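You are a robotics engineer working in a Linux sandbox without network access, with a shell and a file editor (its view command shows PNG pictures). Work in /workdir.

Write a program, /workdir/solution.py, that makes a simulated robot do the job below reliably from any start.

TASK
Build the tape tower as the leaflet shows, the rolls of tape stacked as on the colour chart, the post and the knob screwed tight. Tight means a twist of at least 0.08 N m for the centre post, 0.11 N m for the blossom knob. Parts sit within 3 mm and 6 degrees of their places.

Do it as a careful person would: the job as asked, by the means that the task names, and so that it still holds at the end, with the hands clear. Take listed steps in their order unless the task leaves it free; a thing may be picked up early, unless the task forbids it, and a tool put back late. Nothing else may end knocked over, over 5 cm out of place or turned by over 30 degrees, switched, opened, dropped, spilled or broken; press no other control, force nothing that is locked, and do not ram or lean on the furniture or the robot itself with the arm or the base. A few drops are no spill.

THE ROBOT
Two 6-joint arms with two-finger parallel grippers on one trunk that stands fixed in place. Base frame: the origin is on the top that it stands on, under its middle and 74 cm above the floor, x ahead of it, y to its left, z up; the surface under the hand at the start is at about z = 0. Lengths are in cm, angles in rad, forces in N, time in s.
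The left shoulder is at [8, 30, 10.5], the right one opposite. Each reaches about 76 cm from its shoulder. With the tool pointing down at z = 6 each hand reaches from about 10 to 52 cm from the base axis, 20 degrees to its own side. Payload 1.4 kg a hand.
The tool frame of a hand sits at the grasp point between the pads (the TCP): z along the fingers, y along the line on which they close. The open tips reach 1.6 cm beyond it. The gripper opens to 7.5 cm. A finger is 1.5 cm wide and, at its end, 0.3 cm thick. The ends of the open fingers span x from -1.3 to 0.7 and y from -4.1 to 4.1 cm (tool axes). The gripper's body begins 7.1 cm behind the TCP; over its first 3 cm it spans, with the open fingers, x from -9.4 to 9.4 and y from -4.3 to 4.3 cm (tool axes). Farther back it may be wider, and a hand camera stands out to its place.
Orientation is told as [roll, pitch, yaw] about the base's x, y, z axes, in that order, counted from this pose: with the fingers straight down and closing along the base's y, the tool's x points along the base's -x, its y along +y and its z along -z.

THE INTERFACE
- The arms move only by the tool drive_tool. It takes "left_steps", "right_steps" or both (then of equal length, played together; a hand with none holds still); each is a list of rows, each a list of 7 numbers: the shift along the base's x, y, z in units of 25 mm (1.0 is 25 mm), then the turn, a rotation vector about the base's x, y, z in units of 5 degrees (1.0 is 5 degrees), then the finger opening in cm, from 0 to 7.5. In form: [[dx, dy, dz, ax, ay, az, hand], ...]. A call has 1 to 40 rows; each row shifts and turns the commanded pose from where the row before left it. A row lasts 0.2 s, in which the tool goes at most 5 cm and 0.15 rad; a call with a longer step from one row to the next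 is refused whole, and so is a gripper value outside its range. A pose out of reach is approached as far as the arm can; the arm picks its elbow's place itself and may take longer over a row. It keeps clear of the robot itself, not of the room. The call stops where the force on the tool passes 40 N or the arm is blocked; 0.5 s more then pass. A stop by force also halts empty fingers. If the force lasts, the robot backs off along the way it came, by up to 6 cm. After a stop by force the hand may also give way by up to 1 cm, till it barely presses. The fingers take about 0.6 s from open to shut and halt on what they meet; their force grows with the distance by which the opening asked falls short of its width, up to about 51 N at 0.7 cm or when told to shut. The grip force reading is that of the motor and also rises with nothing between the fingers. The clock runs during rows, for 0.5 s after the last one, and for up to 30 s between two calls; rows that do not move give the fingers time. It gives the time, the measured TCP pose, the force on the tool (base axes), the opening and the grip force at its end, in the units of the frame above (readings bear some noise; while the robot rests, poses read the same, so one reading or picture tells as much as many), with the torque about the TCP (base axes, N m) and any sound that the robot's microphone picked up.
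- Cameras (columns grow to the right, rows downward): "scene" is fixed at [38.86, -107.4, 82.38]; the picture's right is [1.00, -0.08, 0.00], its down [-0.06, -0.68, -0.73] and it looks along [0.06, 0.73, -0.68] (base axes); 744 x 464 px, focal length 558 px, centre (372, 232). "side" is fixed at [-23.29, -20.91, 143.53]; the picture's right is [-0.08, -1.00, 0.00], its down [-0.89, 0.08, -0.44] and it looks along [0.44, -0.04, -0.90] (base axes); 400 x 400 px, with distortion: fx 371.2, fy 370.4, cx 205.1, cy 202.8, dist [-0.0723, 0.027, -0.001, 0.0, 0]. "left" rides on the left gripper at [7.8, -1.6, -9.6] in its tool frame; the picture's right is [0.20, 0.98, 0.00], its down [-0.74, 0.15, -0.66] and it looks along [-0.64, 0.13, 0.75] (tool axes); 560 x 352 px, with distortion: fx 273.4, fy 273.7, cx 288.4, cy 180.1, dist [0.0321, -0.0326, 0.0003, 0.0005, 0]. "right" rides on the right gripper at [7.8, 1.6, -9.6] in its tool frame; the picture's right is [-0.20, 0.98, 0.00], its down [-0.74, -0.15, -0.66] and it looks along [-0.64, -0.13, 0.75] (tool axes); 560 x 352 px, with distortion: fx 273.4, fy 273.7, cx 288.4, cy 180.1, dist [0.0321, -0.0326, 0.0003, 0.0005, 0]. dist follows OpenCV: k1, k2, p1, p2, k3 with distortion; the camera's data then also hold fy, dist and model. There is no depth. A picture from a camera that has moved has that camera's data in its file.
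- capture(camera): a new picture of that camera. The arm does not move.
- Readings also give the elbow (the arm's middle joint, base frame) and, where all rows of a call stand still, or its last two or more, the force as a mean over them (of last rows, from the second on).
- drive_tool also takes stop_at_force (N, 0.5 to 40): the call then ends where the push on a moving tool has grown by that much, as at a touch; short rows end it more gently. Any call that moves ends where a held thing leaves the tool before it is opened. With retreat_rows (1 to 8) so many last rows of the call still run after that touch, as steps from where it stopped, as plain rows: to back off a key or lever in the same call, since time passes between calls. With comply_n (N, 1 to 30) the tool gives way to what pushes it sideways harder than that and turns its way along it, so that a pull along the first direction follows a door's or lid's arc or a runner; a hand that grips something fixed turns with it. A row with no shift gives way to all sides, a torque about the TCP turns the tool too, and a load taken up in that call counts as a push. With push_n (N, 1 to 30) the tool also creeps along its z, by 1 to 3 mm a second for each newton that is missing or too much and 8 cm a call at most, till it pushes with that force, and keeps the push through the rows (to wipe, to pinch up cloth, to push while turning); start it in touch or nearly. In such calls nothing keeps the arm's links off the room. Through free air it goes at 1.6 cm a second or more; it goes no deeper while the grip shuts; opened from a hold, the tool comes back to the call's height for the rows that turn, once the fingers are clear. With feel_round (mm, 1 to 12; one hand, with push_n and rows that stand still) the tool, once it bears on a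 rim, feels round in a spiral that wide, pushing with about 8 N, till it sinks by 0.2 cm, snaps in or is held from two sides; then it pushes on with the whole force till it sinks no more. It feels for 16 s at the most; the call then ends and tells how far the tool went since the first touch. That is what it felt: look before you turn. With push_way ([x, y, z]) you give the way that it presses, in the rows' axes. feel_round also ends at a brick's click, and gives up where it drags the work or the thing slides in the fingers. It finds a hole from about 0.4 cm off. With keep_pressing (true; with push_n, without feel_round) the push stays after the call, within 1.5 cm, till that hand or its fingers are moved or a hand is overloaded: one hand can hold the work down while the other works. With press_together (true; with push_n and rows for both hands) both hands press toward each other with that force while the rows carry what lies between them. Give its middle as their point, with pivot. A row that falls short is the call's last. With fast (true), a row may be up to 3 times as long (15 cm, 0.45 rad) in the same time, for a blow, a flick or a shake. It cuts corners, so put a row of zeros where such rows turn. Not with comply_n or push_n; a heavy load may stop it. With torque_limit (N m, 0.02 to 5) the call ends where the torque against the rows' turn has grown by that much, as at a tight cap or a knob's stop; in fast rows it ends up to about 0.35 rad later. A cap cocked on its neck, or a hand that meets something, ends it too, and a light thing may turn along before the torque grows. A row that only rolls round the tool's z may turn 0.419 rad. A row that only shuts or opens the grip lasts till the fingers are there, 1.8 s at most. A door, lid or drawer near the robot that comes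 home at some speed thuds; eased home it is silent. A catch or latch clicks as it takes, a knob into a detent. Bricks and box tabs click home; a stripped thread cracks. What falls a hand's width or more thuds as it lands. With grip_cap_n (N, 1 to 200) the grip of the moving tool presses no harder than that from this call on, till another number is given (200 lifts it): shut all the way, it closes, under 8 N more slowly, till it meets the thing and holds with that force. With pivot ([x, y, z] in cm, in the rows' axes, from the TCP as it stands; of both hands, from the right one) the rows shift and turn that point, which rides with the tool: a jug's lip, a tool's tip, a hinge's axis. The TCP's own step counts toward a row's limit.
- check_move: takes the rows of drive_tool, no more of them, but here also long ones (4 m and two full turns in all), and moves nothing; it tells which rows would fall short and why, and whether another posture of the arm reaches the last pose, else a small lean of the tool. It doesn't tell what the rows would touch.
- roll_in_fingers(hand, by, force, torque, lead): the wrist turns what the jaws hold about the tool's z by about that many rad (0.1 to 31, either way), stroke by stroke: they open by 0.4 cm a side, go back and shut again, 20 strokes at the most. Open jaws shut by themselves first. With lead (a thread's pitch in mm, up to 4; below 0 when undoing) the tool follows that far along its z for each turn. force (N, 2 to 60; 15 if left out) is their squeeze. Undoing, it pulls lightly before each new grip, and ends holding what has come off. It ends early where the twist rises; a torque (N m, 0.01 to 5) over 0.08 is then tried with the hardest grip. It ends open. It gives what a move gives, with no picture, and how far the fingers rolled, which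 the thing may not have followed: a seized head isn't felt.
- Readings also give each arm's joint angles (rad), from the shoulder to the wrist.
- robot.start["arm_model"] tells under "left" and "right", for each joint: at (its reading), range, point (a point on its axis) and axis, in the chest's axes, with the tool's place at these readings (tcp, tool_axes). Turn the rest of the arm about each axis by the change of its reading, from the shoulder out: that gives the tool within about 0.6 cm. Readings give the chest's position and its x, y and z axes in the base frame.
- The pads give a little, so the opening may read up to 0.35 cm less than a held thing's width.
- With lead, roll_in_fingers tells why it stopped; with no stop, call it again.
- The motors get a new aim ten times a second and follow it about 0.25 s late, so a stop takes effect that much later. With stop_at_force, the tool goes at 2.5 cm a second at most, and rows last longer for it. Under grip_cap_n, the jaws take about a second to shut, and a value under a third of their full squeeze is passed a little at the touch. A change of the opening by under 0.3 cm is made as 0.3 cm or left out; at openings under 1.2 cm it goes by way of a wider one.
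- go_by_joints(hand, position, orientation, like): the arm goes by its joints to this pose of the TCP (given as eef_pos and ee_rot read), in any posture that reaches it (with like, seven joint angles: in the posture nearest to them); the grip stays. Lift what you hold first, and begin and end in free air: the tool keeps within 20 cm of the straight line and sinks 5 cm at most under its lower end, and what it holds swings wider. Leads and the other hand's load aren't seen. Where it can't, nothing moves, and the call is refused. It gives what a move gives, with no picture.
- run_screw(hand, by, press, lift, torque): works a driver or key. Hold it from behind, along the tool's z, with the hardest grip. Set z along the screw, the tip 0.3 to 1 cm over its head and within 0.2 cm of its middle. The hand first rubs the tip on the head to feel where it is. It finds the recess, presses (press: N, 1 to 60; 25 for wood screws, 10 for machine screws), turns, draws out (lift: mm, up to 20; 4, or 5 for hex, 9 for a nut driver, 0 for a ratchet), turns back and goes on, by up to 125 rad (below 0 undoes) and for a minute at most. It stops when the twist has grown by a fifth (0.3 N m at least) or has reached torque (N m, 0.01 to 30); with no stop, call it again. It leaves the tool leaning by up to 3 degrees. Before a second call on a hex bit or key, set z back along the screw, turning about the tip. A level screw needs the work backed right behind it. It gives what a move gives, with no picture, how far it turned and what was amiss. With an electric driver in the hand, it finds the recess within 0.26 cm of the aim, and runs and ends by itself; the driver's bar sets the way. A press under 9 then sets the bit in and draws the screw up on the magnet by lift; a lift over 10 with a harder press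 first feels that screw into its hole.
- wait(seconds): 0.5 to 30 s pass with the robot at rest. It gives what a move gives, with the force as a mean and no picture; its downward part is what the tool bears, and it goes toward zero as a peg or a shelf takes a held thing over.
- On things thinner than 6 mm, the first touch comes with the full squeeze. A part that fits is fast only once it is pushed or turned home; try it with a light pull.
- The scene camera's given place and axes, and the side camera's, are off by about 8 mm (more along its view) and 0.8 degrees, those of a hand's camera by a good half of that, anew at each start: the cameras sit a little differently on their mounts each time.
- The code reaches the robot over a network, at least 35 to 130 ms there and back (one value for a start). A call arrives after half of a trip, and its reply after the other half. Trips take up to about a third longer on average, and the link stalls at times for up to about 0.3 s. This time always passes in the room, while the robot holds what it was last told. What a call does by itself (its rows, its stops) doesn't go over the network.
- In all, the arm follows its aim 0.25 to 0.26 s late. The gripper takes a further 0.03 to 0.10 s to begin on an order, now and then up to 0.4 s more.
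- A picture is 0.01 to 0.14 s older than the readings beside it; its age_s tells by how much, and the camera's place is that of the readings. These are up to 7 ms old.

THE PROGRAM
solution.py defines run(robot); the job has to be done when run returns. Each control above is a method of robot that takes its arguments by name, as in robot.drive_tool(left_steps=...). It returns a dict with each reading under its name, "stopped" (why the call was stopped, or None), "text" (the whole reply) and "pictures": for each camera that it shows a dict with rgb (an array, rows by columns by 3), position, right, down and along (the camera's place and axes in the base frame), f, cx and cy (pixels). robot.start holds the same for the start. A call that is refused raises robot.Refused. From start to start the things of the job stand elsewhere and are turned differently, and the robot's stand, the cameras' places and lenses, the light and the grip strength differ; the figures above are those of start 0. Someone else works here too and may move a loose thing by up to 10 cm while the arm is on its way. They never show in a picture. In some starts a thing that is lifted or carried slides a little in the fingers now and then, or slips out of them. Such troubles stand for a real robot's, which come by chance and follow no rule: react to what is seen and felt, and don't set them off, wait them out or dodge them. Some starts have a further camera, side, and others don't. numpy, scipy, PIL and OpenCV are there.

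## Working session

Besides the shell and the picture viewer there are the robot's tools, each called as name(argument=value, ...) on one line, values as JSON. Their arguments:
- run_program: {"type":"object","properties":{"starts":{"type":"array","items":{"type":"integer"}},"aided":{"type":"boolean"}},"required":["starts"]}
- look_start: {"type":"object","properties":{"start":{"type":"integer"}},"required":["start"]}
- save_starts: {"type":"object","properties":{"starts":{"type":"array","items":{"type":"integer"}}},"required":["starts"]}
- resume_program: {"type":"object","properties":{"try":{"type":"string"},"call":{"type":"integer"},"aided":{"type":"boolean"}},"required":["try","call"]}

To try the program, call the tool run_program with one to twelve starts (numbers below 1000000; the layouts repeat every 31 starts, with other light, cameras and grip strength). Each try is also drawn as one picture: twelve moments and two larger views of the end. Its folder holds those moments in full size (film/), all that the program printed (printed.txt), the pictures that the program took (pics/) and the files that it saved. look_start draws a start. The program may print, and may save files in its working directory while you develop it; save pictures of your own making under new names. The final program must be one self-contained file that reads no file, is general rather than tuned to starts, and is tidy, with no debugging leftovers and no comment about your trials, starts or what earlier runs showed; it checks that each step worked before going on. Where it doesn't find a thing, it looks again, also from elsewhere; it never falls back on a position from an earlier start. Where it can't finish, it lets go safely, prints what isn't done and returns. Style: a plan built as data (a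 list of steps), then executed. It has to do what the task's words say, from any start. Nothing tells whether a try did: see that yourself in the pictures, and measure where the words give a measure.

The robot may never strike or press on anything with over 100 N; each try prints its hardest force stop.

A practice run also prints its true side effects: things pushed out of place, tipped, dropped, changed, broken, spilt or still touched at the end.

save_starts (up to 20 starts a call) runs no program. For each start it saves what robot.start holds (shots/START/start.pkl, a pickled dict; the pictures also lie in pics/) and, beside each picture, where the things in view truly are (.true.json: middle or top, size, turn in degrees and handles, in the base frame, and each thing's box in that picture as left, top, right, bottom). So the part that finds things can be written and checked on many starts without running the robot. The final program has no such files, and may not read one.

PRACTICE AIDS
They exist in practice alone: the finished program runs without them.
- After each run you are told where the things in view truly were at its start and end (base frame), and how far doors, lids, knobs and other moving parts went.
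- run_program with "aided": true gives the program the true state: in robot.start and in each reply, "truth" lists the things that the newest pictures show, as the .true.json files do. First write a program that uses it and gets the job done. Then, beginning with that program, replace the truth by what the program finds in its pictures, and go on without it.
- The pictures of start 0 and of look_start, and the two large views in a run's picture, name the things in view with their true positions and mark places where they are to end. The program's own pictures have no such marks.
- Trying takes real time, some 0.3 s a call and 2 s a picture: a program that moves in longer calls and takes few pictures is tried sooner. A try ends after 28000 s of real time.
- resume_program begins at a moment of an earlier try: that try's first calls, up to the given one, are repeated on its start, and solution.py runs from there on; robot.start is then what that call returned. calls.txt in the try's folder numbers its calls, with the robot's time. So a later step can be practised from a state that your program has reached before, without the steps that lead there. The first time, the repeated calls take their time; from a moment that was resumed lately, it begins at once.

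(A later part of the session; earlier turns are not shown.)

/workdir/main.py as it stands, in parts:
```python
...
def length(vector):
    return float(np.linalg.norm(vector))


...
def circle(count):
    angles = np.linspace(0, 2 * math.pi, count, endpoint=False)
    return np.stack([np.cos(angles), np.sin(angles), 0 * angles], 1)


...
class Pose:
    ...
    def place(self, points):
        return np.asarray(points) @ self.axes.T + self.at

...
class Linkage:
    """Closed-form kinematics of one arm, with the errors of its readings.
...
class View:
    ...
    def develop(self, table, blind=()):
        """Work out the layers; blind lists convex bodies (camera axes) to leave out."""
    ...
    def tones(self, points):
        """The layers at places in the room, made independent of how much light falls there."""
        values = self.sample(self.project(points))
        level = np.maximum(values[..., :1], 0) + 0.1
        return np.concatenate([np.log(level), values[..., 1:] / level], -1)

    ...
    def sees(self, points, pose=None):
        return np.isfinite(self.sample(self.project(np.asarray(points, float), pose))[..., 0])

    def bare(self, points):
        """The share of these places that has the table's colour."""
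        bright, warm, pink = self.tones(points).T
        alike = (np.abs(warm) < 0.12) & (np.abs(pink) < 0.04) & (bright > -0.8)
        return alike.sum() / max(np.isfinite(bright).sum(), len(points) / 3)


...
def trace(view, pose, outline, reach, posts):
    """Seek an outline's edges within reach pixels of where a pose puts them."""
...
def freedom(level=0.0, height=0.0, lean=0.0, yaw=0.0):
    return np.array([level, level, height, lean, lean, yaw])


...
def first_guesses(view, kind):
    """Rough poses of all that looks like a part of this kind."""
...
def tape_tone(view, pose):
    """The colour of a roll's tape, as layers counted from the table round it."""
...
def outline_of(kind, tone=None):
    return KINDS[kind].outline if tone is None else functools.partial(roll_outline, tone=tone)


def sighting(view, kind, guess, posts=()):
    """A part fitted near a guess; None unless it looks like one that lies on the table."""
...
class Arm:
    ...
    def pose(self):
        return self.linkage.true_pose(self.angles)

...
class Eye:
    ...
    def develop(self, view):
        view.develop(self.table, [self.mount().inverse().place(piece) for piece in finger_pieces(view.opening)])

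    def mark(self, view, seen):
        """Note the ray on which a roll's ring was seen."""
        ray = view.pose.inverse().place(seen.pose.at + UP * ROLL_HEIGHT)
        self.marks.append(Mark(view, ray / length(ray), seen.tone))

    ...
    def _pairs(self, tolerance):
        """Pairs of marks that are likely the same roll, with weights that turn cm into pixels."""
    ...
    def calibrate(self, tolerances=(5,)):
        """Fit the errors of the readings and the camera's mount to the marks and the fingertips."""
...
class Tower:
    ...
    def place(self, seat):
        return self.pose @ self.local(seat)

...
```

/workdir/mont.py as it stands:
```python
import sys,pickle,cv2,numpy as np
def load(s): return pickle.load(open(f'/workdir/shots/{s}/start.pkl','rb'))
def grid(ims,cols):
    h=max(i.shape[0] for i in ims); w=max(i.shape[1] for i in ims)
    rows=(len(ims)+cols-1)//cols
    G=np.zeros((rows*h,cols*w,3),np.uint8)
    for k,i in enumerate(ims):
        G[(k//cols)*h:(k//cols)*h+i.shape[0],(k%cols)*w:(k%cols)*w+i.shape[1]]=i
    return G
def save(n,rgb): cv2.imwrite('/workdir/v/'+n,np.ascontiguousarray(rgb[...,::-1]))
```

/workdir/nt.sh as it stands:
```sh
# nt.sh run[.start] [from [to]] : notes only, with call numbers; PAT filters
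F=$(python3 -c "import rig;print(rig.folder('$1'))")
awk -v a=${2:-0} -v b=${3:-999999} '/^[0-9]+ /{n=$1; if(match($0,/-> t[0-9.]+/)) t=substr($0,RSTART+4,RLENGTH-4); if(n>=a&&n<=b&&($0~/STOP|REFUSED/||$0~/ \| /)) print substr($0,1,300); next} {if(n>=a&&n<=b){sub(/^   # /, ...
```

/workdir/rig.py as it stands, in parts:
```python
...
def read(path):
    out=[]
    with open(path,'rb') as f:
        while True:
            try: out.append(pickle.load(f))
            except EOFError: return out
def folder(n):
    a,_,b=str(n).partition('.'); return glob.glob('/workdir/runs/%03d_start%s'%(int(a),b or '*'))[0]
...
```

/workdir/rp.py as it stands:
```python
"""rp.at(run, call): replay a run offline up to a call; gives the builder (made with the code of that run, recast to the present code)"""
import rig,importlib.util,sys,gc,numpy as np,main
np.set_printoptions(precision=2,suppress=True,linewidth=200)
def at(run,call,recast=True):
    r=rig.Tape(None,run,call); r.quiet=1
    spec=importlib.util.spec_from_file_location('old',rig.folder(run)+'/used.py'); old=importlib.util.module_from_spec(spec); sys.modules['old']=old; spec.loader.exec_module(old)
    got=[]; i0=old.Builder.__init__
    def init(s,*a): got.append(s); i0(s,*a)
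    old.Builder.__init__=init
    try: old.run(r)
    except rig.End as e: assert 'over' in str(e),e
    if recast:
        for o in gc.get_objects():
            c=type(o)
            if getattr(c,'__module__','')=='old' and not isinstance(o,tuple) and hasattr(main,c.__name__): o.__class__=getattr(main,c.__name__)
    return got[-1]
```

```bash
cd /workdir; W=170 sh nt.sh 41.53 | sed -n '/DONE set a spindle on the back right/,$p' | head -30; echo; W=260 sh nt.sh 41.60 0 110 | head -20; echo;  W=200 sh nt.sh 41.61 | sed -n '/DONE stack the pink/,$p' | head -24
```

```text
255 DONE set a spindle on the back right peg
256 fetch spindle [29.44 -3.83 -.07] r 35 [48.17 15.] 5.2 True
258 hover True [-.01 .01 -.02]
261 near [.02 .04 -.07] .57 59 [.01 .01 -.01] .56 29
264 hold [-.04 -.01 -.13]
268 tower [-.01 .05 .03] .2 z -.16 .71 101
268 inhand [-.19 .02 0] [.1 -.2 0] .40 14 [-.15 .01 -.8] [-.2 -1.2 0] .75 30
270 tower [.07 0 .] .2 z -.16 .82 101
270 inhand [.01 -.01 0] [-.1 -.1 0] .78 31
277 REST spindle 1.63 [-.06 .]
278 tower [-.07 .02 0] .2 z -.17 .69 92
278 inhand [-.38 -.02 -.31] [-.4 -.1 0] .67 29 [-.39 -.03 -.31] [-.5 . 0] .74 31
281 tower [.05 -.02 .02] .1 z -.15 .74 98
281 inhand [-.02 -.02 .] [-.4 .1 0] .79 34
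288 REST spindle 1.46 [-.06 .]
289 tower [-.05 .09 .01] .1 z -.13 .79 95
289 inhand [-.07 . .12] [.1 .2 .] .74 31
292 tower [.01 .04 0] .0 z -.13 .69 85
292 inhand [-.02 . 0] [-.2 .2 .] .62 26
299 REST spindle 1.53 [-.18 .]
300 tower [.03 .03 .02] .0 z -.12 .77 92
300 inhand [-.16 .01 .32] [-.2 .2 .] .61 25
303 tower [.01 -.15 .01] .0 z -.11 .77 100
303 inhand [-.01 . 0] [.1 .2 .] .63 26
310 REST spindle 1.65 [.06 .]
311 tower [-.04 -.02 -.04] .0 z -.15 .73 96
311 inhand [-.03 -.01 -.3] [.1 .1 .] .52 22
314 tower [.02 .15 .01] .0 z -.14 .78 95
314 inhand [-.03 .01 .] [.1 0 .] .51 22
320 REST spindle 1.55 [-.3 .]

27 TROUBLE look round with the right arm the base is not within this arm's reach
56 TROUBLE look round with the left arm the base is not within this arm's reach
57 drive_tool l=n22 d[17.87, -20.37, .22] r[8.9, -3.8, -126.0] w7.5 -> t144.5 [19.5, 48.11, 15.01] F[-.7, -.3, .4] T[-.02, .0, -.05] w7.49/0.1 STOP stopped in row 7 (left hand): the arm was blocked; the commanded pose is now the measured one | the left forearm
57 TROUBLE take the left arm back stopped in row 7 (left hand): the arm was blocked; the commanded pose is now the measured one
58 drive_tool r=n15 d[-.0, .0, 1.8] r[-4.4, -7.6, -68.1] w7.5 -> t148.1 [15.72, -54.16, 14.88] F[.6, -.1, .3] T[.03, .0, .06] w7.49/0.1 | stops so far: 1
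59 drive_tool r=n11 d[-2.21, 3.43, .0] r[8.6, -.8, -56.8] w7.5 -> t151.0 [13.3, -50.68, 14.83] F[.5, 1.2, -1.9] T[-.02, .04, .05] w7.49/0.1 | stops so far: 1
61 drive_tool r=n11 d[1.77, .73, 2.0] r[-5.2, .5, 60.0] w7.5 -> t154.1 [15.1, -49.99, 16.77] F[-.5, 2.3, -1.7] T[-.05, -.04, -.09] w7.49/0.1 | stops so far: 1
63 drive_tool r=n13 d[10.36, 6.17, -3.0] r[6.2, -.7, -74.9] w7.5 -> t157.4 [25.4, -43.81, 13.88] F[.0, -1.7, .7] T[-.01, -.02, .06] w7.49/0.2 | stops so far: 1
65 drive_tool r=n19 d[-1.0, 2.11, 3.0] r[-6.3, -1.5, 107.9] w7.5 -> t162.0 [24.43, -41.7, 16.83] F[-1.6, 2.0, -1.2] T[-.03, .0, -.07] w7.49/0.1 | stops so far: 1
67 drive_tool r=n18 d[-4.47, .58, -3.0] r[-1.3, 6.4, 105.9] w7.5 -> t166.4 [19.98, -41.1, 13.97] F[.8, -2.4, 1.6] T[.06, -.01, .06] w7.49/0.0 | stops so far: 1
69 drive_tool r=n24 d[11.42, 6.57, .0] r[-7.0, -23.2, -137.3] w7.5 -> t172.0 [31.25, -34.56, 13.86] F[-4.3, -.3, -2.8] T[-.01, -.04, .01] w7.49/0.0 | stops so far: 1
71 drive_tool r=n21 d[.39, 4.51, -.0] r[8.8, -.8, 119.8] w7.5 -> t177.0 [31.75, -30.11, 13.85] F[.2, .0, -.6] T[.06, .01, -.06] w7.49/0.2 | stops so far: 1
73 drive_tool r=n9 d[-1.38, 4.34, 6.0] r[-.7, -.5, -45.0] w7.5 -> t179.6 [30.46, -25.76, 19.66] F[-2.9, .2, -3.4] T[-.02, -.01, .06] w7.49/0.0 | stops so far: 1
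75 drive_tool r=n15 d[-10.44, 6.74, -6.0] r[7.9, 17.6, -82.9] w7.5 -> t183.4 [20.11, -18.9, 13.9] F[3.3, .5, 2.1] T[-.07, -.03, .07] w7.49/0.1 | stops so far: 1
77 drive_tool r=n18 d[4.47, .58, 3.0] r[-1.4, -6.6, 105.9] w7.5 -> t187.8 [24.48, -18.54, 16.79] F[-.6, -.8, -.6] T[.0, -.01, -.06] w7.49/0.0 | stops so far: 1
79 drive_tool r=n19 d[1.0, 2.11, -3.0] r[-6.6, 1.3, 107.9] w7.5 -> t192.3 [25.54, -16.27, 13.92] F[1.3, .7, 1.3] T[.01, -.01, -.04] w7.49/0.0 | stops so far: 1
81 drive_tool r=n13 d[-11.21, 4.36, 3.0] r[6.2, .8, -74.9] w7.5 -> t195.7 [14.36, -11.88, 16.64] F[.9, -1.4, .2] T[-.03, -.01, .1] w7.49/0.1 | stops so far: 1
83 drive_tool r=n12 d[-1.95, -.27, -2.0] r[-5.5, -.5, 64.9] w7.5 -> t198.9 [12.36, -12.15, 14.82] F[.0, 1.4, .7] T[.01, .02, .0] w7.49/0.0 | stops so far: 1
86 drive_tool r=n25 d[34.46, -29.44, 4.18] r[18.4, -14.3, -143.2] w7.5 -> t223.8 [46.77, -41.57, 19.18] F[-3.9, 1.0, -2.9] T[-.01, .02, .04] w7.49/0.0 | stops so far: 1
89 drive_tool r=n16 d[-10.63, 41.34, .17] r[-.4, -.2, 59.9] w7.5 -> t229.2 [36.21, -.31, 18.95] F[-.9, -1.7, -.7] T[-.01, -.02, -.06] w7.49/0.1 | stops so far: 1

805 DONE stack the pink roll at the front
806 fetch plate [61.74 -31.99 -.03] r 56 [12.96 25.] 5.5 True
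808 hover True [.03 0 -.03]
811 near [.11 .05 -.1] .46 83 [.03 .12 0] .56 50
814 hold [.08 -.03 .87]
818 drive_tool r=n15 d[-23.04, 22.92, 13.77] r[-.1, 2.7, .7] w0.0 -> t854.1 [54.52, -21.89, 10.9] F[.0, .5, -.1] T[.02, .02, -.04] w0.0/0.0 STOP stopped in row 6 (right hand): the held thing left the 
818 TROUBLE put the top plate on stopped in row 6 (right hand): the held thing left the tool; the commanded pose is now the measured one
823 overlook [41.63 -21.49 -.08] 104.4 .70 175
827 fetch plate [56.99 -25.49 0] r 51 [35.07 15.] 5.5 True
829 hover True [.06 .06 -.06]
832 near [.01 -.05 -.03] .44 83 [.05 -.03 -.06] .54 52
835 hold [-.05 -.02 .77]
840 overlook [41.69 -21.6 -.17] 104.4 .65 83
840 inhand [.12 .03 .01] [-.4 -.1 .1] .53 48
842 tower [-.04 .08 .01] .0 z -.16 .51 51
842 inhand [. . .] [0 . -.2] .57 51
844 tower [-.04 .03 .03] -.1 z -.13 .62 66
844 inhand [0 -.01 .01] [.1 0 .1] .51 46
860 REST plate .03 [-.06 .]
863 CONFIRM plate [0 . .03] .2 .80 32
863 DONE put the top plate on
864 fetch knob [24.44 5.42 .] r 40 [62.5 15.] 5.85 True
866 hover True [0 .02 -.01]
869 near [.03 .12 -.12] .73 60 [.01 . -.01] .71 29
```

```bash
cd /workdir; sed -n 330,520p src/p2_vision.py
```

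```text
def best_yaw(view, at, radius, height, colour, count=3):
    """The yaw at which so many marks on a circle show the most of a colour."""
    ring = circle(30 * count)
    tones = np.stack([view.tones(at + ring * radius * share + UP * height) @ colour for share in (0.94, 1, 1.06)])
    tones = np.where(np.isfinite(tones), tones, np.nanmedian(np.r_[tones.ravel(), 0]))
    folded = tones.sum(0).reshape(count, 30).sum(0)
    return bearing(ring[np.argmax(sum(np.roll(folded, k) * (6 - abs(k)) for k in range(-5, 6)))])


def knob_yaw(view, at):
    return wrapped(best_yaw(view, at, 1.2, KNOB_HEIGHT, WARM - BRIGHT, 5) + 36 * DEG, 72 * DEG)


def first_guesses(view, kind):
    """Rough poses of all that looks like a part of this kind."""
    if kind == "roll":
        return [upright(at) for at in ring_places(view)]
    if kind == "spindle":
        return [upright(at) for at in contrast_places(view, column_pairs(SPINDLE_RADIUS, WARM / 0.2), (3.3, WARM / 0.08))]
    if kind == "post":
        return [upright(at) for at in contrast_places(view, column_pairs(POST_RADIUS, WARM / 0.5), (3.3, WARM / 0.35), 0.25)]
    if kind == "knob":
        pairs = (disc_pairs((0.1, KNOB_HEIGHT), (0.85, KNOB_HEIGHT), PINK / 0.15 - BRIGHT)
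                 + disc_pairs((0.9, KNOB_HEIGHT), (2.5, 1.0), BRIGHT / 0.5 - WARM / 0.25))
        return [upright(at, knob_yaw(view, at))
                for at in contrast_places(view, pairs, (KNOB_HEIGHT, PINK / 0.05), 0.15, 0.6)]
    if kind == "plate":
        pairs = disc_pairs((3.2, PLATE_THICKNESS), (7.3, 0.3), PINK / 0.15, 18)
        return [upright(at, best_yaw(view, at, 5.5, PLATE_THICKNESS, PINK))
                for at in contrast_places(view, pairs, (PLATE_THICKNESS, PINK / 0.08))]
    pairs = disc_pairs((BASE_RADIUS - 0.7, BASE_TOP), (BASE_RADIUS + 1.3, 1.0), BRIGHT / 1.5 - WARM / 0.16, 24)
    return [upright(at, best_yaw(view, at, PEG_CIRCLE, BASE_TOP + 0.7, WARM))
            for at in contrast_places(view, pairs, None, 0.6, 0.35)]


def tape_tone(view, pose):
    """The colour of a roll's tape, as layers counted from the table round it."""
    top = pose.place(circle(36) * 1.86 + UP * ROLL_HEIGHT)
    round_it = np.concatenate([circle(24) * radius for radius in (3.4, 4.2)]) + pose.at * [1, 1, 0]
    tape, table = (view.sample(view.project(points), view.rgb)[view.sees(points)] for points in (top, round_it))
    if len(tape) < 8 or len(table) < 8:
        return None
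    r, g, b = np.log((np.median(tape, 0) + 12) / (np.median(table, 0) + 12))
    return np.array([(r + g + b) / 3, r - b, (r + b) / 2 - g])


def tape_mismatch(tone, colour):
    """How unlike a tape this tone is; blur and the camera may make it paler or deeper."""
    tone, tape = tone * [1, 1, 1.5], np.array(TAPES[colour]) * [1, 1, 1.5]
    return length(tone - tape * np.clip(tone @ tape / (tape @ tape), 0.6, 1.25))


# What is known of each kind of part. columns are upright cylinders (x, y, radius, foot, top)
# that make up its shape; at its skin points it shows a warmth and a pinkness within limits;
# after a turn by period it looks the same.
Kind = namedtuple("Kind", "count radius columns outline period skin warmth pinkness")
SHAFT = np.linspace(0.8, 5.8, 12)[:, None] * UP
KINDS = {
    "base": Kind(1, BASE_RADIUS, [(0, 0, BASE_RADIUS, 0, BASE_TOP), (0, 0, 0.3, 0, STUD_TOP)]
                 + [(*peg_place(k)[:2], PEG_RADIUS, 0, PEG_TOP) for k in range(3)],
                 base_outline, 120 * DEG, circle(24) * 7.3 + UP * BASE_TOP, (-0.4, -0.07), (-0.03, 0.09)),
    "plate": Kind(1, 6.0, [(0, 0, 4.1, 0, PLATE_THICKNESS), (0, 0, HUB_RADIUS, 0, HUB_TOP)]
                  + [(*peg_place(k)[:2] * out, 4.1 - 2.4 * out, 0, PLATE_THICKNESS) for k in range(3) for out in (0.6, 1)],
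                  plate_outline, 120 * DEG, circle(18) * 2.7 + UP * PLATE_THICKNESS, (-0.25, 0.25), (0.09, 0.35)),
    "post": Kind(1, POST_RADIUS, [(0, 0, POST_RADIUS, 0, SHOULDER), (0, 0, 0.3, SHOULDER, ROD_TOP)],
                 post_outline, None, SHAFT, (0.52, 1.1), (-0.22, -0.03)),
    "spindle": Kind(3, SPINDLE_RADIUS, [(0, 0, SPINDLE_RADIUS, 0, SHOULDER), (0, 0, 0.35, SHOULDER, PIN_TOP)],
                    spindle_outline, None, SHAFT, (0.08, 0.6), (-0.13, 0.03)),
    "knob": Kind(1, KNOB_RADIUS, [(0, 0, KNOB_RADIUS, 0, KNOB_HEIGHT)],
                 knob_outline, 72 * DEG, circle(12) * 0.8 + UP * KNOB_HEIGHT, (-0.65, -0.04), (-0.04, 0.12)),
    "roll": Kind(12, ROLL_RADIUS, [(0, 0, ROLL_RADIUS, 0, ROLL_HEIGHT)],
                 ring_outline, None, circle(24) * 1.8 + UP * ROLL_HEIGHT, (-2, 2), (-2, 2)),
}
Sighting = namedtuple("Sighting", "pose weight tone")


def outline_of(kind, tone=None):
    return KINDS[kind].outline if tone is None else functools.partial(roll_outline, tone=tone)


def sighting(view, kind, guess, posts=()):
    """A part fitted near a guess; None unless it looks like one that lies on the table."""
    looks, tone = KINDS[kind], None
    if view.bare(guess.at + np.concatenate([circle(24) * (looks.radius + out) for out in (1.4, 2.2)])) < 0.25:
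        return None
    reach = float(np.clip(0.9 / view.grain(guess.at), 6, 12))
    height = 0.3 * (length(guess.at - view.pose.at) < 26)
    found = fit([view], guess, looks.outline, freedom(1, height, yaw=0.3 if looks.period else 0), posts, (reach, 5, 2.5, 2))
    if kind == "roll":
        tone = tape_tone(view, found.pose)
        if tone is None:
            return None
        found = fit([view], found.pose, outline_of(kind, tone), freedom(0.5, height), posts, (2.5, 2))
    skin = view.tones(found.pose.place(looks.skin))
    skin = skin[np.isfinite(skin[:, 0])]
    if found.share < (0.42 if kind == "base" else 0.5) or found.count < 20 or len(skin) < 4:
        return None
    _, warmth, pinkness = np.median(skin, 0)
    bleached = np.nanmedian(view.sample(view.project(found.pose.place(looks.skin)), view.rgb)[:, 0]) > 247
    if not (looks.warmth[0] - 0.35 * bleached < warmth < looks.warmth[1] and looks.pinkness[0] < pinkness < looks.pinkness[1]):
        return None
    return Sighting(found.pose, found.count * found.share / view.grain(found.pose.at) ** 2, tone)


# The leaflet and the chart lean back behind the parts. Each is known by marks:
# places on it and next to it, with weights for paper, print, warmth and pinkness.
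Board = namedtuple("Board", "pose width height lean marks")


def on_board(lean, side, up):
    return np.array([up * math.sin(lean), side, up * math.cos(lean)])


def leaflet_board():
    lean, marks = 30 * DEG, []
    for side in np.linspace(-20.3, 20.3, 9):
        marks += [(on_board(lean, side, 0.8), (1, 0, 0, 0)), (np.array([-1.6, side, 0]), (-1, 0, 0, 0))]
        marks += [(on_board(lean, side, up), (0, 1, 0, 0)) for up in (5, 12)]
    for sense, up in itertools.product((-1, 1), (1.5, 4, 7)):
        marks += [(on_board(lean, sense * side, up), (sign, sign, 0, 0)) for side, sign in ((20.3, 0.7), (22.4, -0.7))]
    return Board(None, 42.0, 30.0, lean, marks)


def chart_board():
    lean, marks = 20 * DEG, []
    for peg, colours in CHART.values():
        for up, colour in zip((5.3, 8.4, 11.5), colours):
            hue = np.array(TAPES[colour][1:])
            weights = (-1, 0, *(hue / length(hue) / 0.6 * (length(hue) > 0.3)))
            marks += [(on_board(lean, 7.4 * (1 - peg) + across, up + along), weights)
                      for across, along in ((-2.7, -0.9), (2.7, -0.9), (0, 1.1))]
    marks += [(on_board(lean, side, up), (1, 0, 0, 0)) for side in (-11.4, 11.4) for up in (2.3, 5.3, 8.4)]
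    marks += [(on_board(lean, side, up), (sign, 0, 0, 0))
              for side in (-8, -3.7, 3.7, 8) for up, sign in ((0.6, -1), (1.8, 1), (3.1, 1))]
    return Board(None, 24.0, 19.3, lean, marks)


def paper_layers(view):
    """Where a picture shows paper, and printed paper; then its warmth and pinkness."""
    level = np.maximum(view.layers[..., 0], 0) + 0.1
    warm, pink = view.layers[..., 1] / level, view.layers[..., 2] / level
    paper = np.clip((-warm - 0.02) / 0.06, 0, 1) * (level > 0.7) * (np.abs(pink) < 0.08) * (warm > -0.35)
    square = np.ones((5, 5), np.uint8)
    ink = cv2.morphologyEx(np.nan_to_num(np.log(level)), cv2.MORPH_BLACKHAT, square) > 0.12
    ink &= cv2.dilate(np.isnan(level).astype(np.uint8), square) == 0
    printed = np.clip(cv2.GaussianBlur(np.float32(ink), (0, 0), 9) / 0.04, 0, 1)
    return np.stack([paper, printed * paper, warm, pink], 2).astype(np.float32)


def find_board(views, board, frame):
    """The board with its pose, sought behind the origin of a frame; None if it doesn't show."""
    points, weights = map(np.array, zip(*board.marks))
    images = [paper_layers(view) for view in views]

    def score(places):
        values = np.array([np.clip((view.sample(view.project(places), image) * weights).sum(-1), -1, 1)
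                           for view, image in zip(views, images)])
        return (np.nansum(values, 0) / (np.isfinite(values).sum(0) + 0.5)).mean(1)

    poses = np.array(list(itertools.product(np.arange(12, 40, 1.5), np.arange(-54, 55, 2.5), np.arange(-32, 33, 8) * DEG)))
    changes = np.array(list(itertools.product((-1, 0, 1), (-1.5, 0, 1.5), (-4 * DEG, 0, 4 * DEG))))
    for step in (1.0, 0.7, 0.4, 0.2, 0.0):
        cos, sin = np.cos(poses[:, 2:]), np.sin(poses[:, 2:])
        places = frame.place(np.stack([poses[:, :1] + cos * points[:, 0] - sin * points[:, 1],
                                       poses[:, 1:2] + sin * points[:, 0] + cos * points[:, 1],
                                       0 * cos + points[:, 2]], -1))
        scores = np.concatenate([score(batch) for batch in np.array_split(places, 1 + len(places) // 500)])
        best = poses[np.argsort(-scores)[:12]]
        poses = (best[:, None] + step * changes).reshape(-1, 3)
    back, left, yaw = best[0]
    return board._replace(pose=frame @ upright([back, left, 0], yaw)) if scores.max() > 0.22 else None


def fingertips(views):
    """Pixels of the two open fingertips, which stay put while the background changes."""
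    grey = np.percentile([view.rgb.mean(2) for view in views], 70, axis=0).astype(np.float32)
    rows, columns = grey.shape
    fine = cv2.resize(grey, None, fx=4, fy=4, interpolation=cv2.INTER_CUBIC)
    dark = fine < (np.percentile(grey[rows // 2:], 20) + np.median(grey[rows // 4:rows // 2])) / 2
    _, labels = cv2.connectedComponents(dark.astype(np.uint8))
    y, x = np.nonzero(np.isin(labels, labels[-8][dark[-8]]))
    tips = []
    for side in (x < 2 * columns + 40, x >= 2 * columns + 40):
        top = y[side].min()
        tips.append((x[side & (y <= top + 6)].mean(), top - 0.5))
    return (np.array(tips) + 0.5) / 4 - 0.5
```

```bash
cd /workdir; W=170 sh nt.sh 41.53 320 420 | grep -v " tower " | head -44; F=$(python3 -c "import rig;print(rig.folder('41.60'))"); grep -E "^5[3-7] " $F/trace.txt | cut -c1-520; cat t41.py
```

```text
320 REST spindle 1.55 [-.3 .]
321 inhand [.14 .01 -.22] [.2 -.2 0] .55 24
324 inhand [-.03 -.02 .] [. -.1 0] .52 23
332 REST spindle 1.10 [-.06 .12]
339 REST + 1.05
346 REST + .87
347 inhand [.1 -.02 .] [.1 .2 .] .34 15 [-.58 -.02 .07] [.1 2.3 .] .51 22
350 inhand [-.02 -.02 .] [-.2 0 0] .41 18 [-.19 -.02 .26] [-.3 2.5 0] .56 24
358 REST spindle 1.32 [-.06 -.12]
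359 inhand [-.11 . -.01] [.1 .1 .] .51 22
362 inhand [-.03 -.02 .] [-.2 .1 .] .40 17 [-.1 -.02 .1] [-.2 1.1 0] .43 18
370 REST spindle 1.31 [-.18 -.12]
371 inhand [-.09 .02 .03] [. 0 .] .39 17 [-.13 .02 .03] [0 1.7 .] .49 21
374 inhand [0 .02 .] [.2 .2 .] .47 20 [-.09 .03 .12] [.3 1.1 .] .51 22
382 REST spindle 1.22 [-.18 .12]
383 inhand [-.14 -.02 .09] [.1 -.1 .] .30 13 [-.18 -.04 .09] [-.1 1.3 0] .33 14
386 inhand [-.16 -.02 0] [.1 0 0] .28 12 [-.28 -.02 .12] [0 1.7 0] .43 18
395 REST spindle 1.07 [.06 .12]
401 REST + 1.08
408 REST + .86
409 inhand [-.24 .01 0] [. -.1 0] .21 9 [-.48 .02 .34] [.4 1.4 0] .36 16
412 inhand [-.24 -.01 0] [.1 -.1 0] .24 11 [-.03 -.01 -.37] [0 .2 0] .39 17
420 REST spindle 1.17 [.06 -.12]
53 drive_tool l=n13 d[-10.36, 6.17, 3.0] r[6.1, 0.6, -74.9] w7.5 -> t129.6 [15.33, 50.03, 17.03] F[1.5, 1.0, 1.8] T[-0.02, -0.03, 0.0] w7.49/0.1
54 capture camera=left
55 drive_tool l=n11 d[-1.77, 0.73, -2.0] r[-5.4, -0.5, 59.9] w7.5 -> t132.5 [13.7, 50.82, 15.04] F[0.2, -2.3, -1.5] T[0.03, 0.05, -0.03] w7.49/0.1
56 capture camera=left
57 drive_tool l=n22 d[17.87, -20.37, 0.22] r[8.9, -3.8, -126.0] w7.5 -> t144.5 [19.5, 48.11, 15.01] F[-0.7, -0.3, 0.4] T[-0.02, 0.0, -0.05] w7.49/0.1 STOP stopped in row 7 (left hand): the arm was blocked; the commanded pose is now the measured one | the left forearm leant on something, up to 17 N | stops so far: 1
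import rig,sys,numpy as np,cv2
from mont import save,grid
ims=[]
for a in sys.argv[2:]:
    run,n=a.split(':'); t=rig.read(rig.folder(run)+'/tape.pkl'); r=t[int(n)][2]; im=list(r['pictures'].values())[0]['rgb'].copy(); cv2.putText(im,a,(4,14),0,.5,(255,0,0)); ims.append(im)
save('a.png',grid(ims,int(sys.argv[1])))
```

```bash
cd /workdir; export OMP_NUM_THREADS=1 OPENBLAS_NUM_THREADS=1; python3 t41.py 3 41.53:270 41.53:321 41.53:347 41.53:362 41.53:386 41.53:412 && cp v/a.png v/b.png; cat > t51.py <<'E'
import rp,rig,sys; from main import *
from mont import save,grid
B=rp.at(sys.argv[1],int(sys.argv[2])); 
V=B.eye.views; print(len(V),B.arm.linkage.errors/B.arm.linkage.ERROR_SPREAD,B.eye.offset)
E
sed -i 's/return got\[-1\]/at.all=got; return got[-1]/' rp.py; cat > t51.py <<'E'
import rp,rig,sys; from main import *
from mont import save,grid
rp.at(sys.argv[1],int(sys.argv[2])); B=rp.at.all[0]
V=B.eye.views; print(len(V),B.arm.linkage.errors/B.arm.linkage.ERROR_SPREAD,B.eye.offset, B.bench.tower and B.bench.tower.pose.at)
ims=[]; T=np.array([float(sys.argv[3]),float(sys.argv[4]),0])
for k,v in enumerate(V):
    if v.sees(T+circle(12)*6+2*UP).mean()>0.2:
        G=first_guesses(v,'base')[:2]; out=[]
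        for g in G:
            f=fit([v],g,base_outline,freedom(1,0,yaw=.3),(),(9,5,2.5,2)); sk=v.tones(f.pose.place(KINDS['base'].skin))
            out.append((g.at[:2].round(),round(f.share,2),f.count,np.nanmedian(sk,0),round(v.bare(g.at+np.concatenate([circle(24)*(7.8+o) for o in (1.4,2.2)])),2),bool(sighting(v,'base',g))))
        print(k,v.sees(T+circle(12)*6+2*UP).mean().round(2),out); im=v.rgb.astype(np.uint8).copy(); cv2.putText(im,str(k),(4,14),0,.5,(255,0,0)); ims.append(im)
save('a.png',grid(ims[:6],3))
E
python3 t51.py 41.60 30 41.7 -21.9
```

```text
Trouble while trying to look round with the right arm: the base is not within this arm's reach
14 [0. 0. 0. 0. 0. 0. 0. 0. 0. 0. 0.] [-0.22  0.01 -0.06 -0.   -0.    0.  ] None
4 0.33 [(array([ 26., -89.]), 0.14, 8, array([ 0.2 , -0.18,  0.03], dtype=float32), np.float64(0.23), False)]
5 0.42 []
7 1.0 [(array([ 44., -21.]), 0.23, 27, array([ 0.31, -0.2 ,  0.03], dtype=float32), np.float64(0.65), False)]
8 1.0 [(array([ 45., -21.]), 0.31, 37, array([ 0.27, -0.2 ,  0.04], dtype=float32), np.float64(0.61), False), (array([57., 12.]), 0.13, 15, array([-0.05, -0.15,  0.02], dtype=float32), np.float64(0.4), False)]
9 0.67 [(array([ 44., -21.]), 0.37, 19, array([ 0.24, -0.2 ,  0.04], dtype=float32), np.float64(0.74), False)]
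10 0.83 [(array([ 44., -20.]), 0.34, 22, array([ 0.39, -0.2 ,  0.03], dtype=float32), np.float64(0.75), False)]
12 0.58 [(array([ 42., -17.]), 0.2, 24, array([ 0.32, -0.2 ,  0.03], dtype=float32), np.float64(0.63), False)]
```

View /workdir/v/b.png

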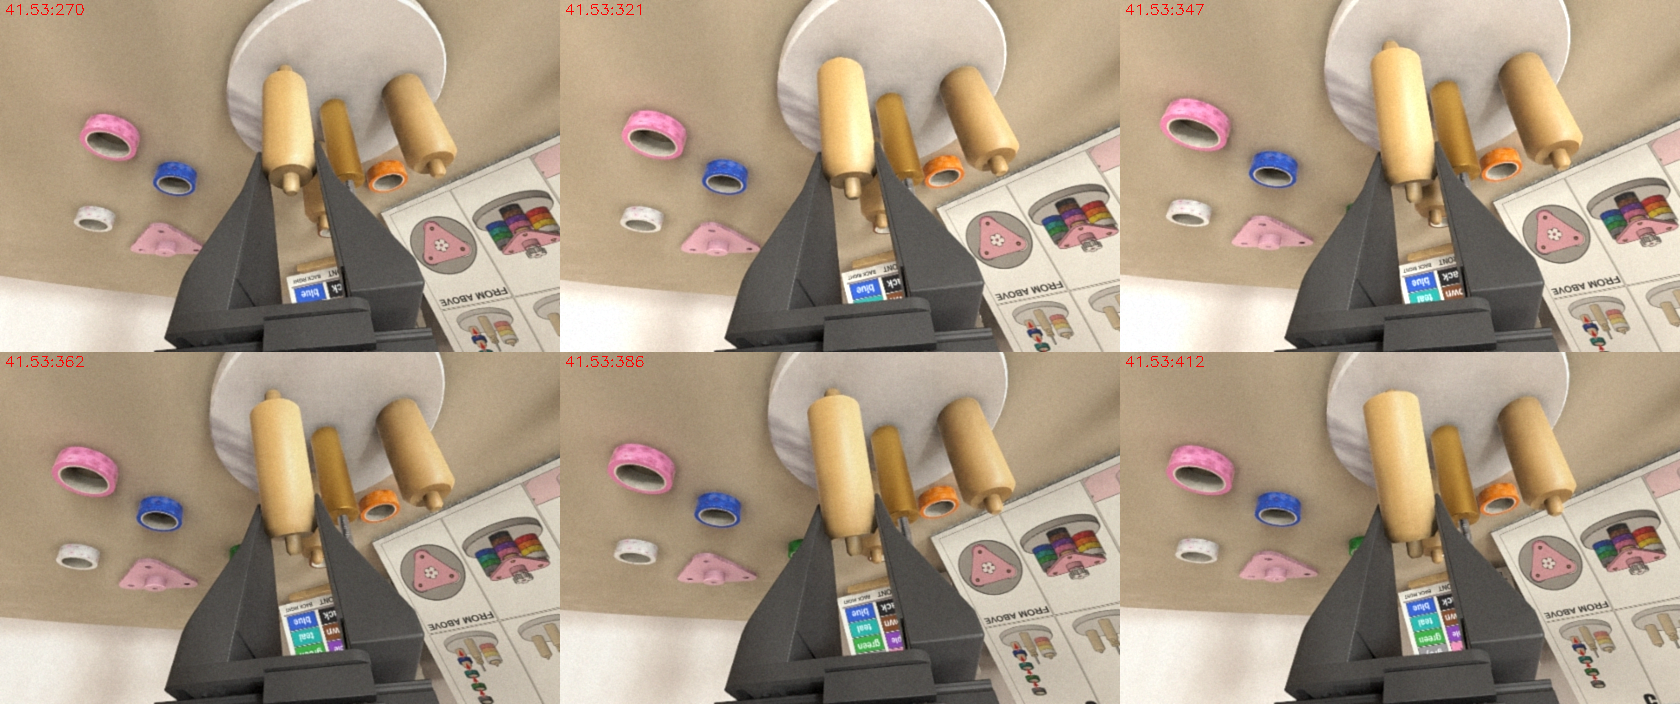

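```bash
cd /workdir; W=170 sh nt.sh 41.53 420 520 | grep -E "REST|TROUBLE|STOP|DOUBT|CONFIRM|aside" | head -20; cat > t52.py <<'E'
import re,glob,sys,collections
# per insertion: rests and whether the load slid
st=collections.defaultdict(list)
for f in sorted(glob.glob('runs/0[34]*_start*/trace.txt')):
    if int(f[5:8])<int(sys.argv[1]): continue
    cur=[]; slid=0
    for l in open(f):
        if '# hold' in l: cur=[]; slid=0
        m=re.search(r'# inhand (.*)',l)
        if m and not cur:
            v=re.findall(r'\[([^\]]*)\] \[[^\]]*\] ([\d.]+) \d+',m.group(1))
            if len(v)==2 and float(v[1][1])>max(float(v[0][1])+.1,.42): slid+=-float(v[1][0].split()[2])
        m=re.search(r'# REST (\w+|\+) ([-\d.]+)',l)
        if m:
            if m.group(1)!='+': kind=m.group(1) if m.group(1) in('post','spindle','plate','knob') else 'roll'
            cur.append(('+' if m.group(1)=='+' else '')+m.group(2))
        if ('# DONE' in l or '# TROUBLE' in l) and cur:
            n=sum(c[0]!='+' for c in cur); st[kind].append((n,round(slid,1),f[5:8]+'.'+f.split('start')[1].split('/')[0],cur,'TROUBLE' in l)); cur=[]
for k,v in st.items():
    print(k,len(v),sorted(collections.Counter(x[0] for x in v).items()),'slid:',[(x[1],x[0]) for x in v if x[1]>.25])
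    for x in v:
        if x[0]>2: print('   ',x[2],x[1],' '.join(x[3][:22]),'TROUBLE'*x[4])
E
python3 t52.py 38
```

```text
420 REST spindle 1.17 [.06 -.12]
433 REST spindle -.32 [.18 .]
436 CONFIRM spindle [. . .] .0 .00 0
439 CONFIRM spindle [. . .] .0 .00 0
442 CONFIRM spindle [. 0 .24] .0 .02 1
445 CONFIRM spindle [. . .] .0 .00 0
445 DOUBT
517 TROUBLE set a spindle on the front peg the part is nowhere to be seen
post 22 [(1, 14), (2, 5), (4, 2), (8, 1)] slid: []
    039.42 0 1.21 1.37 1.26 0.42 
    039.46 0 1.37 1.33 1.31 0.47 
    041.61 0 1.32 1.31 1.33 1.37 1.29 1.32 1.30 0.43 
spindle 63 [(1, 49), (2, 10), (4, 2), (5, 1), (12, 1)] slid: [(2.4, 1), (0.8, 12)]
    040.53 0 1.26 1.34 1.31 -0.37 
    041.53 0.8 1.63 1.46 1.53 1.65 1.55 1.10 +1.05 +0.87 1.32 1.31 1.22 1.07 +1.08 +0.86 1.17 -0.32 TROUBLE
    041.56 0 1.55 1.32 1.33 -0.08 
    041.56 0 1.41 1.31 1.59 1.20 0.95 +0.22 
roll 216 [(1, 216)] slid: [(0.4, 1), (0.3, 1)]
plate 17 [(1, 11), (2, 3), (4, 2), (10, 1)] slid: [(0.3, 1)]
    040.52 0 2.99 2.97 2.99 -0.08 
    040.54 0.1 2.99 3.02 2.96 2.96 2.96 2.99 2.96 2.93 2.92 -0.11 
    040.57 0 3.07 3.04 3.02 -0.11 
knob 17 [(1, 10), (2, 3), (3, 1), (4, 1), (5, 1), (12, 1)] slid: []
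    039.42 0.2 0.91 0.90 0.99 0.98 0.94 0.97 0.97 0.97 0.97 0.84 0.98 0.48 
    039.45 0.0 0.99 1.01 0.97 0.50 
    040.51 0.0 0.96 0.93 0.93 0.96 0.46 
    041.60 0.1 0.89 1.03 0.43 
```

View /workdir/v/a.png

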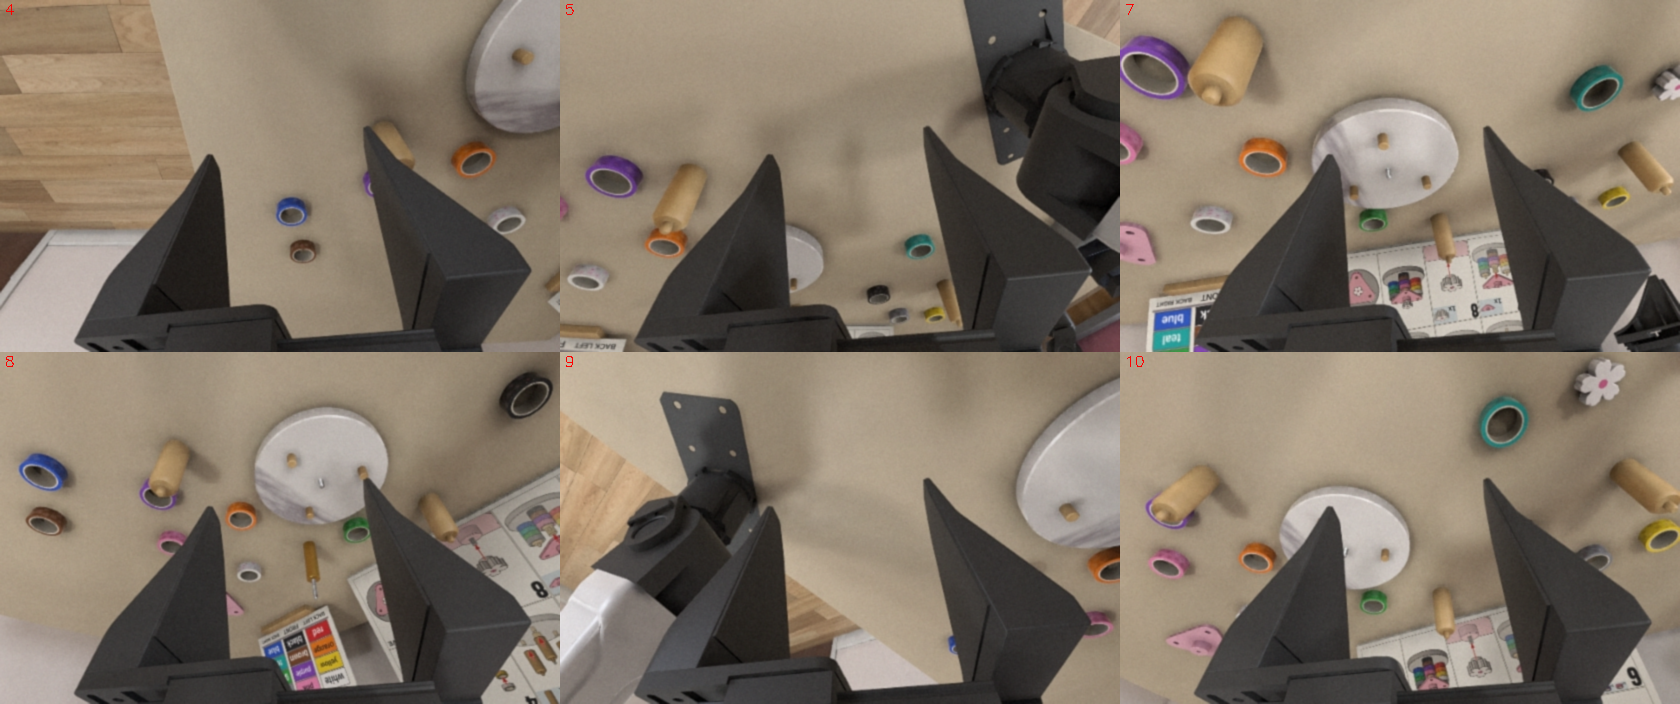

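```bash
cd /workdir; export OMP_NUM_THREADS=1 OPENBLAS_NUM_THREADS=1; cat > t53.py <<'E'
import rp,rig,sys; from main import *
rp.at(sys.argv[1],int(sys.argv[2])); B=rp.at.all[0]; E=B.eye
print(rp.at.all[-1].arm.linkage.errors/Linkage.ERROR_SPREAD)
E.offset[:]=0; B.arm.linkage.errors[:]=0; E.marks=[]; E.calibrate()
for tol in ((40,15,5),(15,5),(15,5)):
    E.marks=[]
    for k,v in enumerate(E.views):
        E.develop(v); G=first_guesses(v,'roll'); S=[s for s in (sighting(v,'roll',g) for g in G) if s]
        for s in S: E.mark(v,s)
        print(k,len(G),len(S),end='; ')
    print('\npairs',[len(E._pairs(t)[0]) for t in (80,40,15,5)]); E.calibrate(tol); print(B.arm.linkage.errors/Linkage.ERROR_SPREAD,[len(E._pairs(t)[0]) for t in (80,40,15,5)])
E
python3 t53.py 41.60 100
```

```text
Trouble while trying to look round with the right arm: the base is not within this arm's reach
Trouble while trying to look round with the left arm: the base is not within this arm's reach
Trouble while trying to take the left arm back: stopped in row 7 (left hand): the arm was blocked; the commanded pose is now the measured one
[ 0.28 -0.07  2.18 -0.47 -0.    0.75 -0.18  0.72 -0.2  -0.22 -1.11]
0 3 1; 1 3 0; 2 4 1; 3 10 0; 4 5 0; 5 13 0; 6 7 0; 7 13 1; 8 16 0; 9 11 0; 10 12 0; 11 15 2; 12 14 0; 13 20 0; 
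pairs [0, 0, 0, 0]
[0. 0. 0. 0. 0. 0. 0. 0. 0. 0. 0.] [0, 0, 0, 0]
0 3 1; 1 3 0; 2 4 1; 3 10 0; 4 5 0; 5 13 0; 6 7 0; 7 13 1; 8 16 0; 9 11 0; 10 12 0; 11 15 2; 12 14 0; 13 20 0; 
pairs [0, 0, 0, 0]
[0. 0. 0. 0. 0. 0. 0. 0. 0. 0. 0.] [0, 0, 0, 0]
0 3 1; 1 3 0; 2 4 1; 3 10 0; 4 5 0; 5 13 0; 6 7 0; 7 13 1; 8 16 0; 9 11 0; 10 12 0; 11 15 2; 12 14 0; 13 20 0; 
pairs [0, 0, 0, 0]
[0. 0. 0. 0. 0. 0. 0. 0. 0. 0. 0.] [0, 0, 0, 0]
```

```bash
cd /workdir; export OMP_NUM_THREADS=1 OPENBLAS_NUM_THREADS=1; cat > t54.py <<'E'
import rp,rig,sys; from main import *
rp.at(sys.argv[1],int(sys.argv[2])); B=rp.at.all[0]; E=B.eye
for k in (7,8,10):
    v=E.views[k]
    for g in first_guesses(v,'roll')[:6]:
        out=[]
        for h,l in ((0,0),(.3,0),(2,0),(2,.1)):
            f=fit([v],g,ring_outline,freedom(1,h,l),(),(8,5,2.5,2)); t=tape_tone(v,f.pose)
            if t is not None: f=fit([v],f.pose,outline_of('roll',t),freedom(.5,h,l),(),(2.5,2))
            out.append('%.2f %d z%.1f'%(f.share,f.count,f.pose.at[2]))
        print(k,g.at[:2].round(),'d%.0f'%length(g.at-v.pose.at),'bare %.2f'%v.bare(g.at+np.concatenate([circle(24)*(2.04+o) for o in (1.4,2.2)])),out)
E
python3 t54.py 41.60 30
```

```text
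Trouble while trying to look round with the right arm: the base is not within this arm's reach
7 [ 24. -12.] d33 bare 0.90 ['0.39 29 z-0.0', '0.41 31 z-0.1', '0.40 30 z-0.4', '0.64 49 z-0.2']
7 [ 48. -42.] d31 bare 0.50 ['0.33 24 z0.0', '0.33 24 z0.0', '0.36 25 z2.8', '0.73 49 z2.9']
7 [ 56. -15.] d44 bare 0.28 ['0.44 33 z0.0', '0.36 27 z-0.0', '0.39 29 z-0.1', '0.38 29 z-0.0']
7 [ 53. -32.] d36 bare 0.88 ['0.28 21 z0.0', '0.27 20 z0.0', '0.27 20 z-0.0', '0.49 36 z1.2']
7 [ 58. -12.] d47 bare 0.65 ['0.43 32 z0.0', '0.43 32 z0.1', '0.41 31 z0.1', '0.64 48 z0.3']
7 [ 73. -32.] d53 bare 0.90 ['0.26 20 z0.0', '0.26 20 z-0.0', '0.26 20 z-0.0', '0.50 38 z0.6']
8 [37.  0.] d41 bare 0.98 ['0.44 33 z0.0', '0.43 32 z0.0', '0.64 48 z1.2', '0.36 27 z1.8']
8 [ 44. -55.] d46 bare 0.85 ['0.43 33 z0.0', '0.43 33 z0.0', '0.39 30 z0.4', '0.65 49 z0.7']
8 [ 54. -33.] d44 bare 0.75 ['0.46 35 z0.0', '0.43 33 z0.0', '0.25 19 z0.4', '0.57 42 z1.0']
8 [ 53. -61.] d55 bare 0.96 ['0.49 37 z0.0', '0.44 33 z-0.0', '0.45 34 z-0.0', '0.54 41 z0.2']
8 [ 74. -34.] d60 bare 0.88 ['0.28 21 z-0.0', '0.35 26 z-0.1', '0.27 20 z-0.3', '0.56 42 z0.4']
8 [ 49. -43.] d43 bare 0.60 ['0.35 26 z0.0', '0.36 27 z0.0', '0.35 26 z0.1', '0.31 23 z0.2']
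10 [24. -9.] d30 bare 0.98 ['0.35 26 z0.0', '0.36 27 z0.1', '0.64 48 z1.5', '0.79 60 z0.9']
10 [ 59. -43.] d54 bare 0.88 ['0.33 25 z-0.0', '0.30 23 z-0.0', '0.37 28 z-0.1', '0.53 40 z0.3']
10 [30. 21.] d52 bare 0.83 ['0.41 29 z0.0', '0.39 27 z0.0', '0.43 30 z-0.1', '0.52 37 z0.5']
10 [ 53. -31.] d46 bare 0.81 ['0.41 30 z0.0', '0.36 26 z0.0', '0.29 20 z0.5', '0.64 46 z0.7']
10 [ 60. -12.] d51 bare 0.69 ['0.33 25 z0.0', '0.33 25 z0.0', '0.30 23 z0.0', '0.45 34 z0.5']
10 [ 57. -13.] d48 bare 0.35 ['0.34 26 z0.0', '0.36 27 z0.0', '0.30 23 z0.1', '0.24 18 z0.0']
```

```bash
cd /workdir; export OMP_NUM_THREADS=1 OPENBLAS_NUM_THREADS=1; ls runs/041_start60/film | head -4; cat > /tmp/q.py <<'E'
import rig,numpy as np,cv2
from mont import save,grid
t=rig.read(rig.folder('41.60')+'/tape.pkl')
s=t[0][2] if t[0][2] and 'arm_model' in t[0][2] else None
print(t[57][2]['text'][:900]); print(t[55][2]['left_joint angles'],t[57][2]['left_joint angles'],t[57][2]['left_elbow'])
ims=[cv2.resize(p['rgb'],(560,352)) for k,p in s['pictures'].items() if k in('scene','side')]+[list(t[n][2]['pictures'].values())[0]['rgb'] for n in (52,54,56)]
save('a.png',grid(ims,3))
E
PYTHONPATH=/workdir:$PYTHONPATH python3 /tmp/q.py
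```

```text
00_0s.png
01_40s.png
02_100s.png
03_166s.png
time: 144.5
left_eef_pos: [19.5, 48.11, 15.01]
left_ee_rot: [-0.011, -0.03, 1.656]
left_force: [-0.7, -0.3, 0.4]
left_torque: [-0.02, 0.0, -0.05]
left_width: 7.49
left_finger_force: 0.1
left_joint angles: [-1.037, -0.068, 0.0, 1.787, 1.391, 1.58, 0.62]
left_elbow: [6.1, 30.2, 36.79]
right_eef_pos: [15.59, -54.15, 13.07]
right_ee_rot: [-0.009, 0.005, 0.003]
right_force: [-0.8, 0.5, -0.2]
right_torque: [0.06, -0.02, 0.03]
right_width: 7.49
right_finger_force: 0.0
right_joint angles: [-1.04, 0.021, 0.0, 1.782, 1.333, 1.58, -1.044]
right_elbow: [7.31, -32.23, 36.9]
left joints allow a turn about the tool's z of: [2.967, -1.396]
the left forearm leant on something, up to 17 N
chest position: [0.01, -0.01, 10.5]
chest axes: [[1.0, 0.0, 0.0], [0.0, 1.0, 0.0], [0.0, 0.0, 1.0]]
stops so far: 1
stopped in row 7 (left hand): the arm was blocked; the commanded pose is now the measured one
[-1.36, -0.082, 0.0, 1.803, 1.421, 1.574, 0.819] [-1.037, -0.068, 0.0, 1.787, 1.391, 1.58, 0.62] [6.1, 30.2, 36.79]
```

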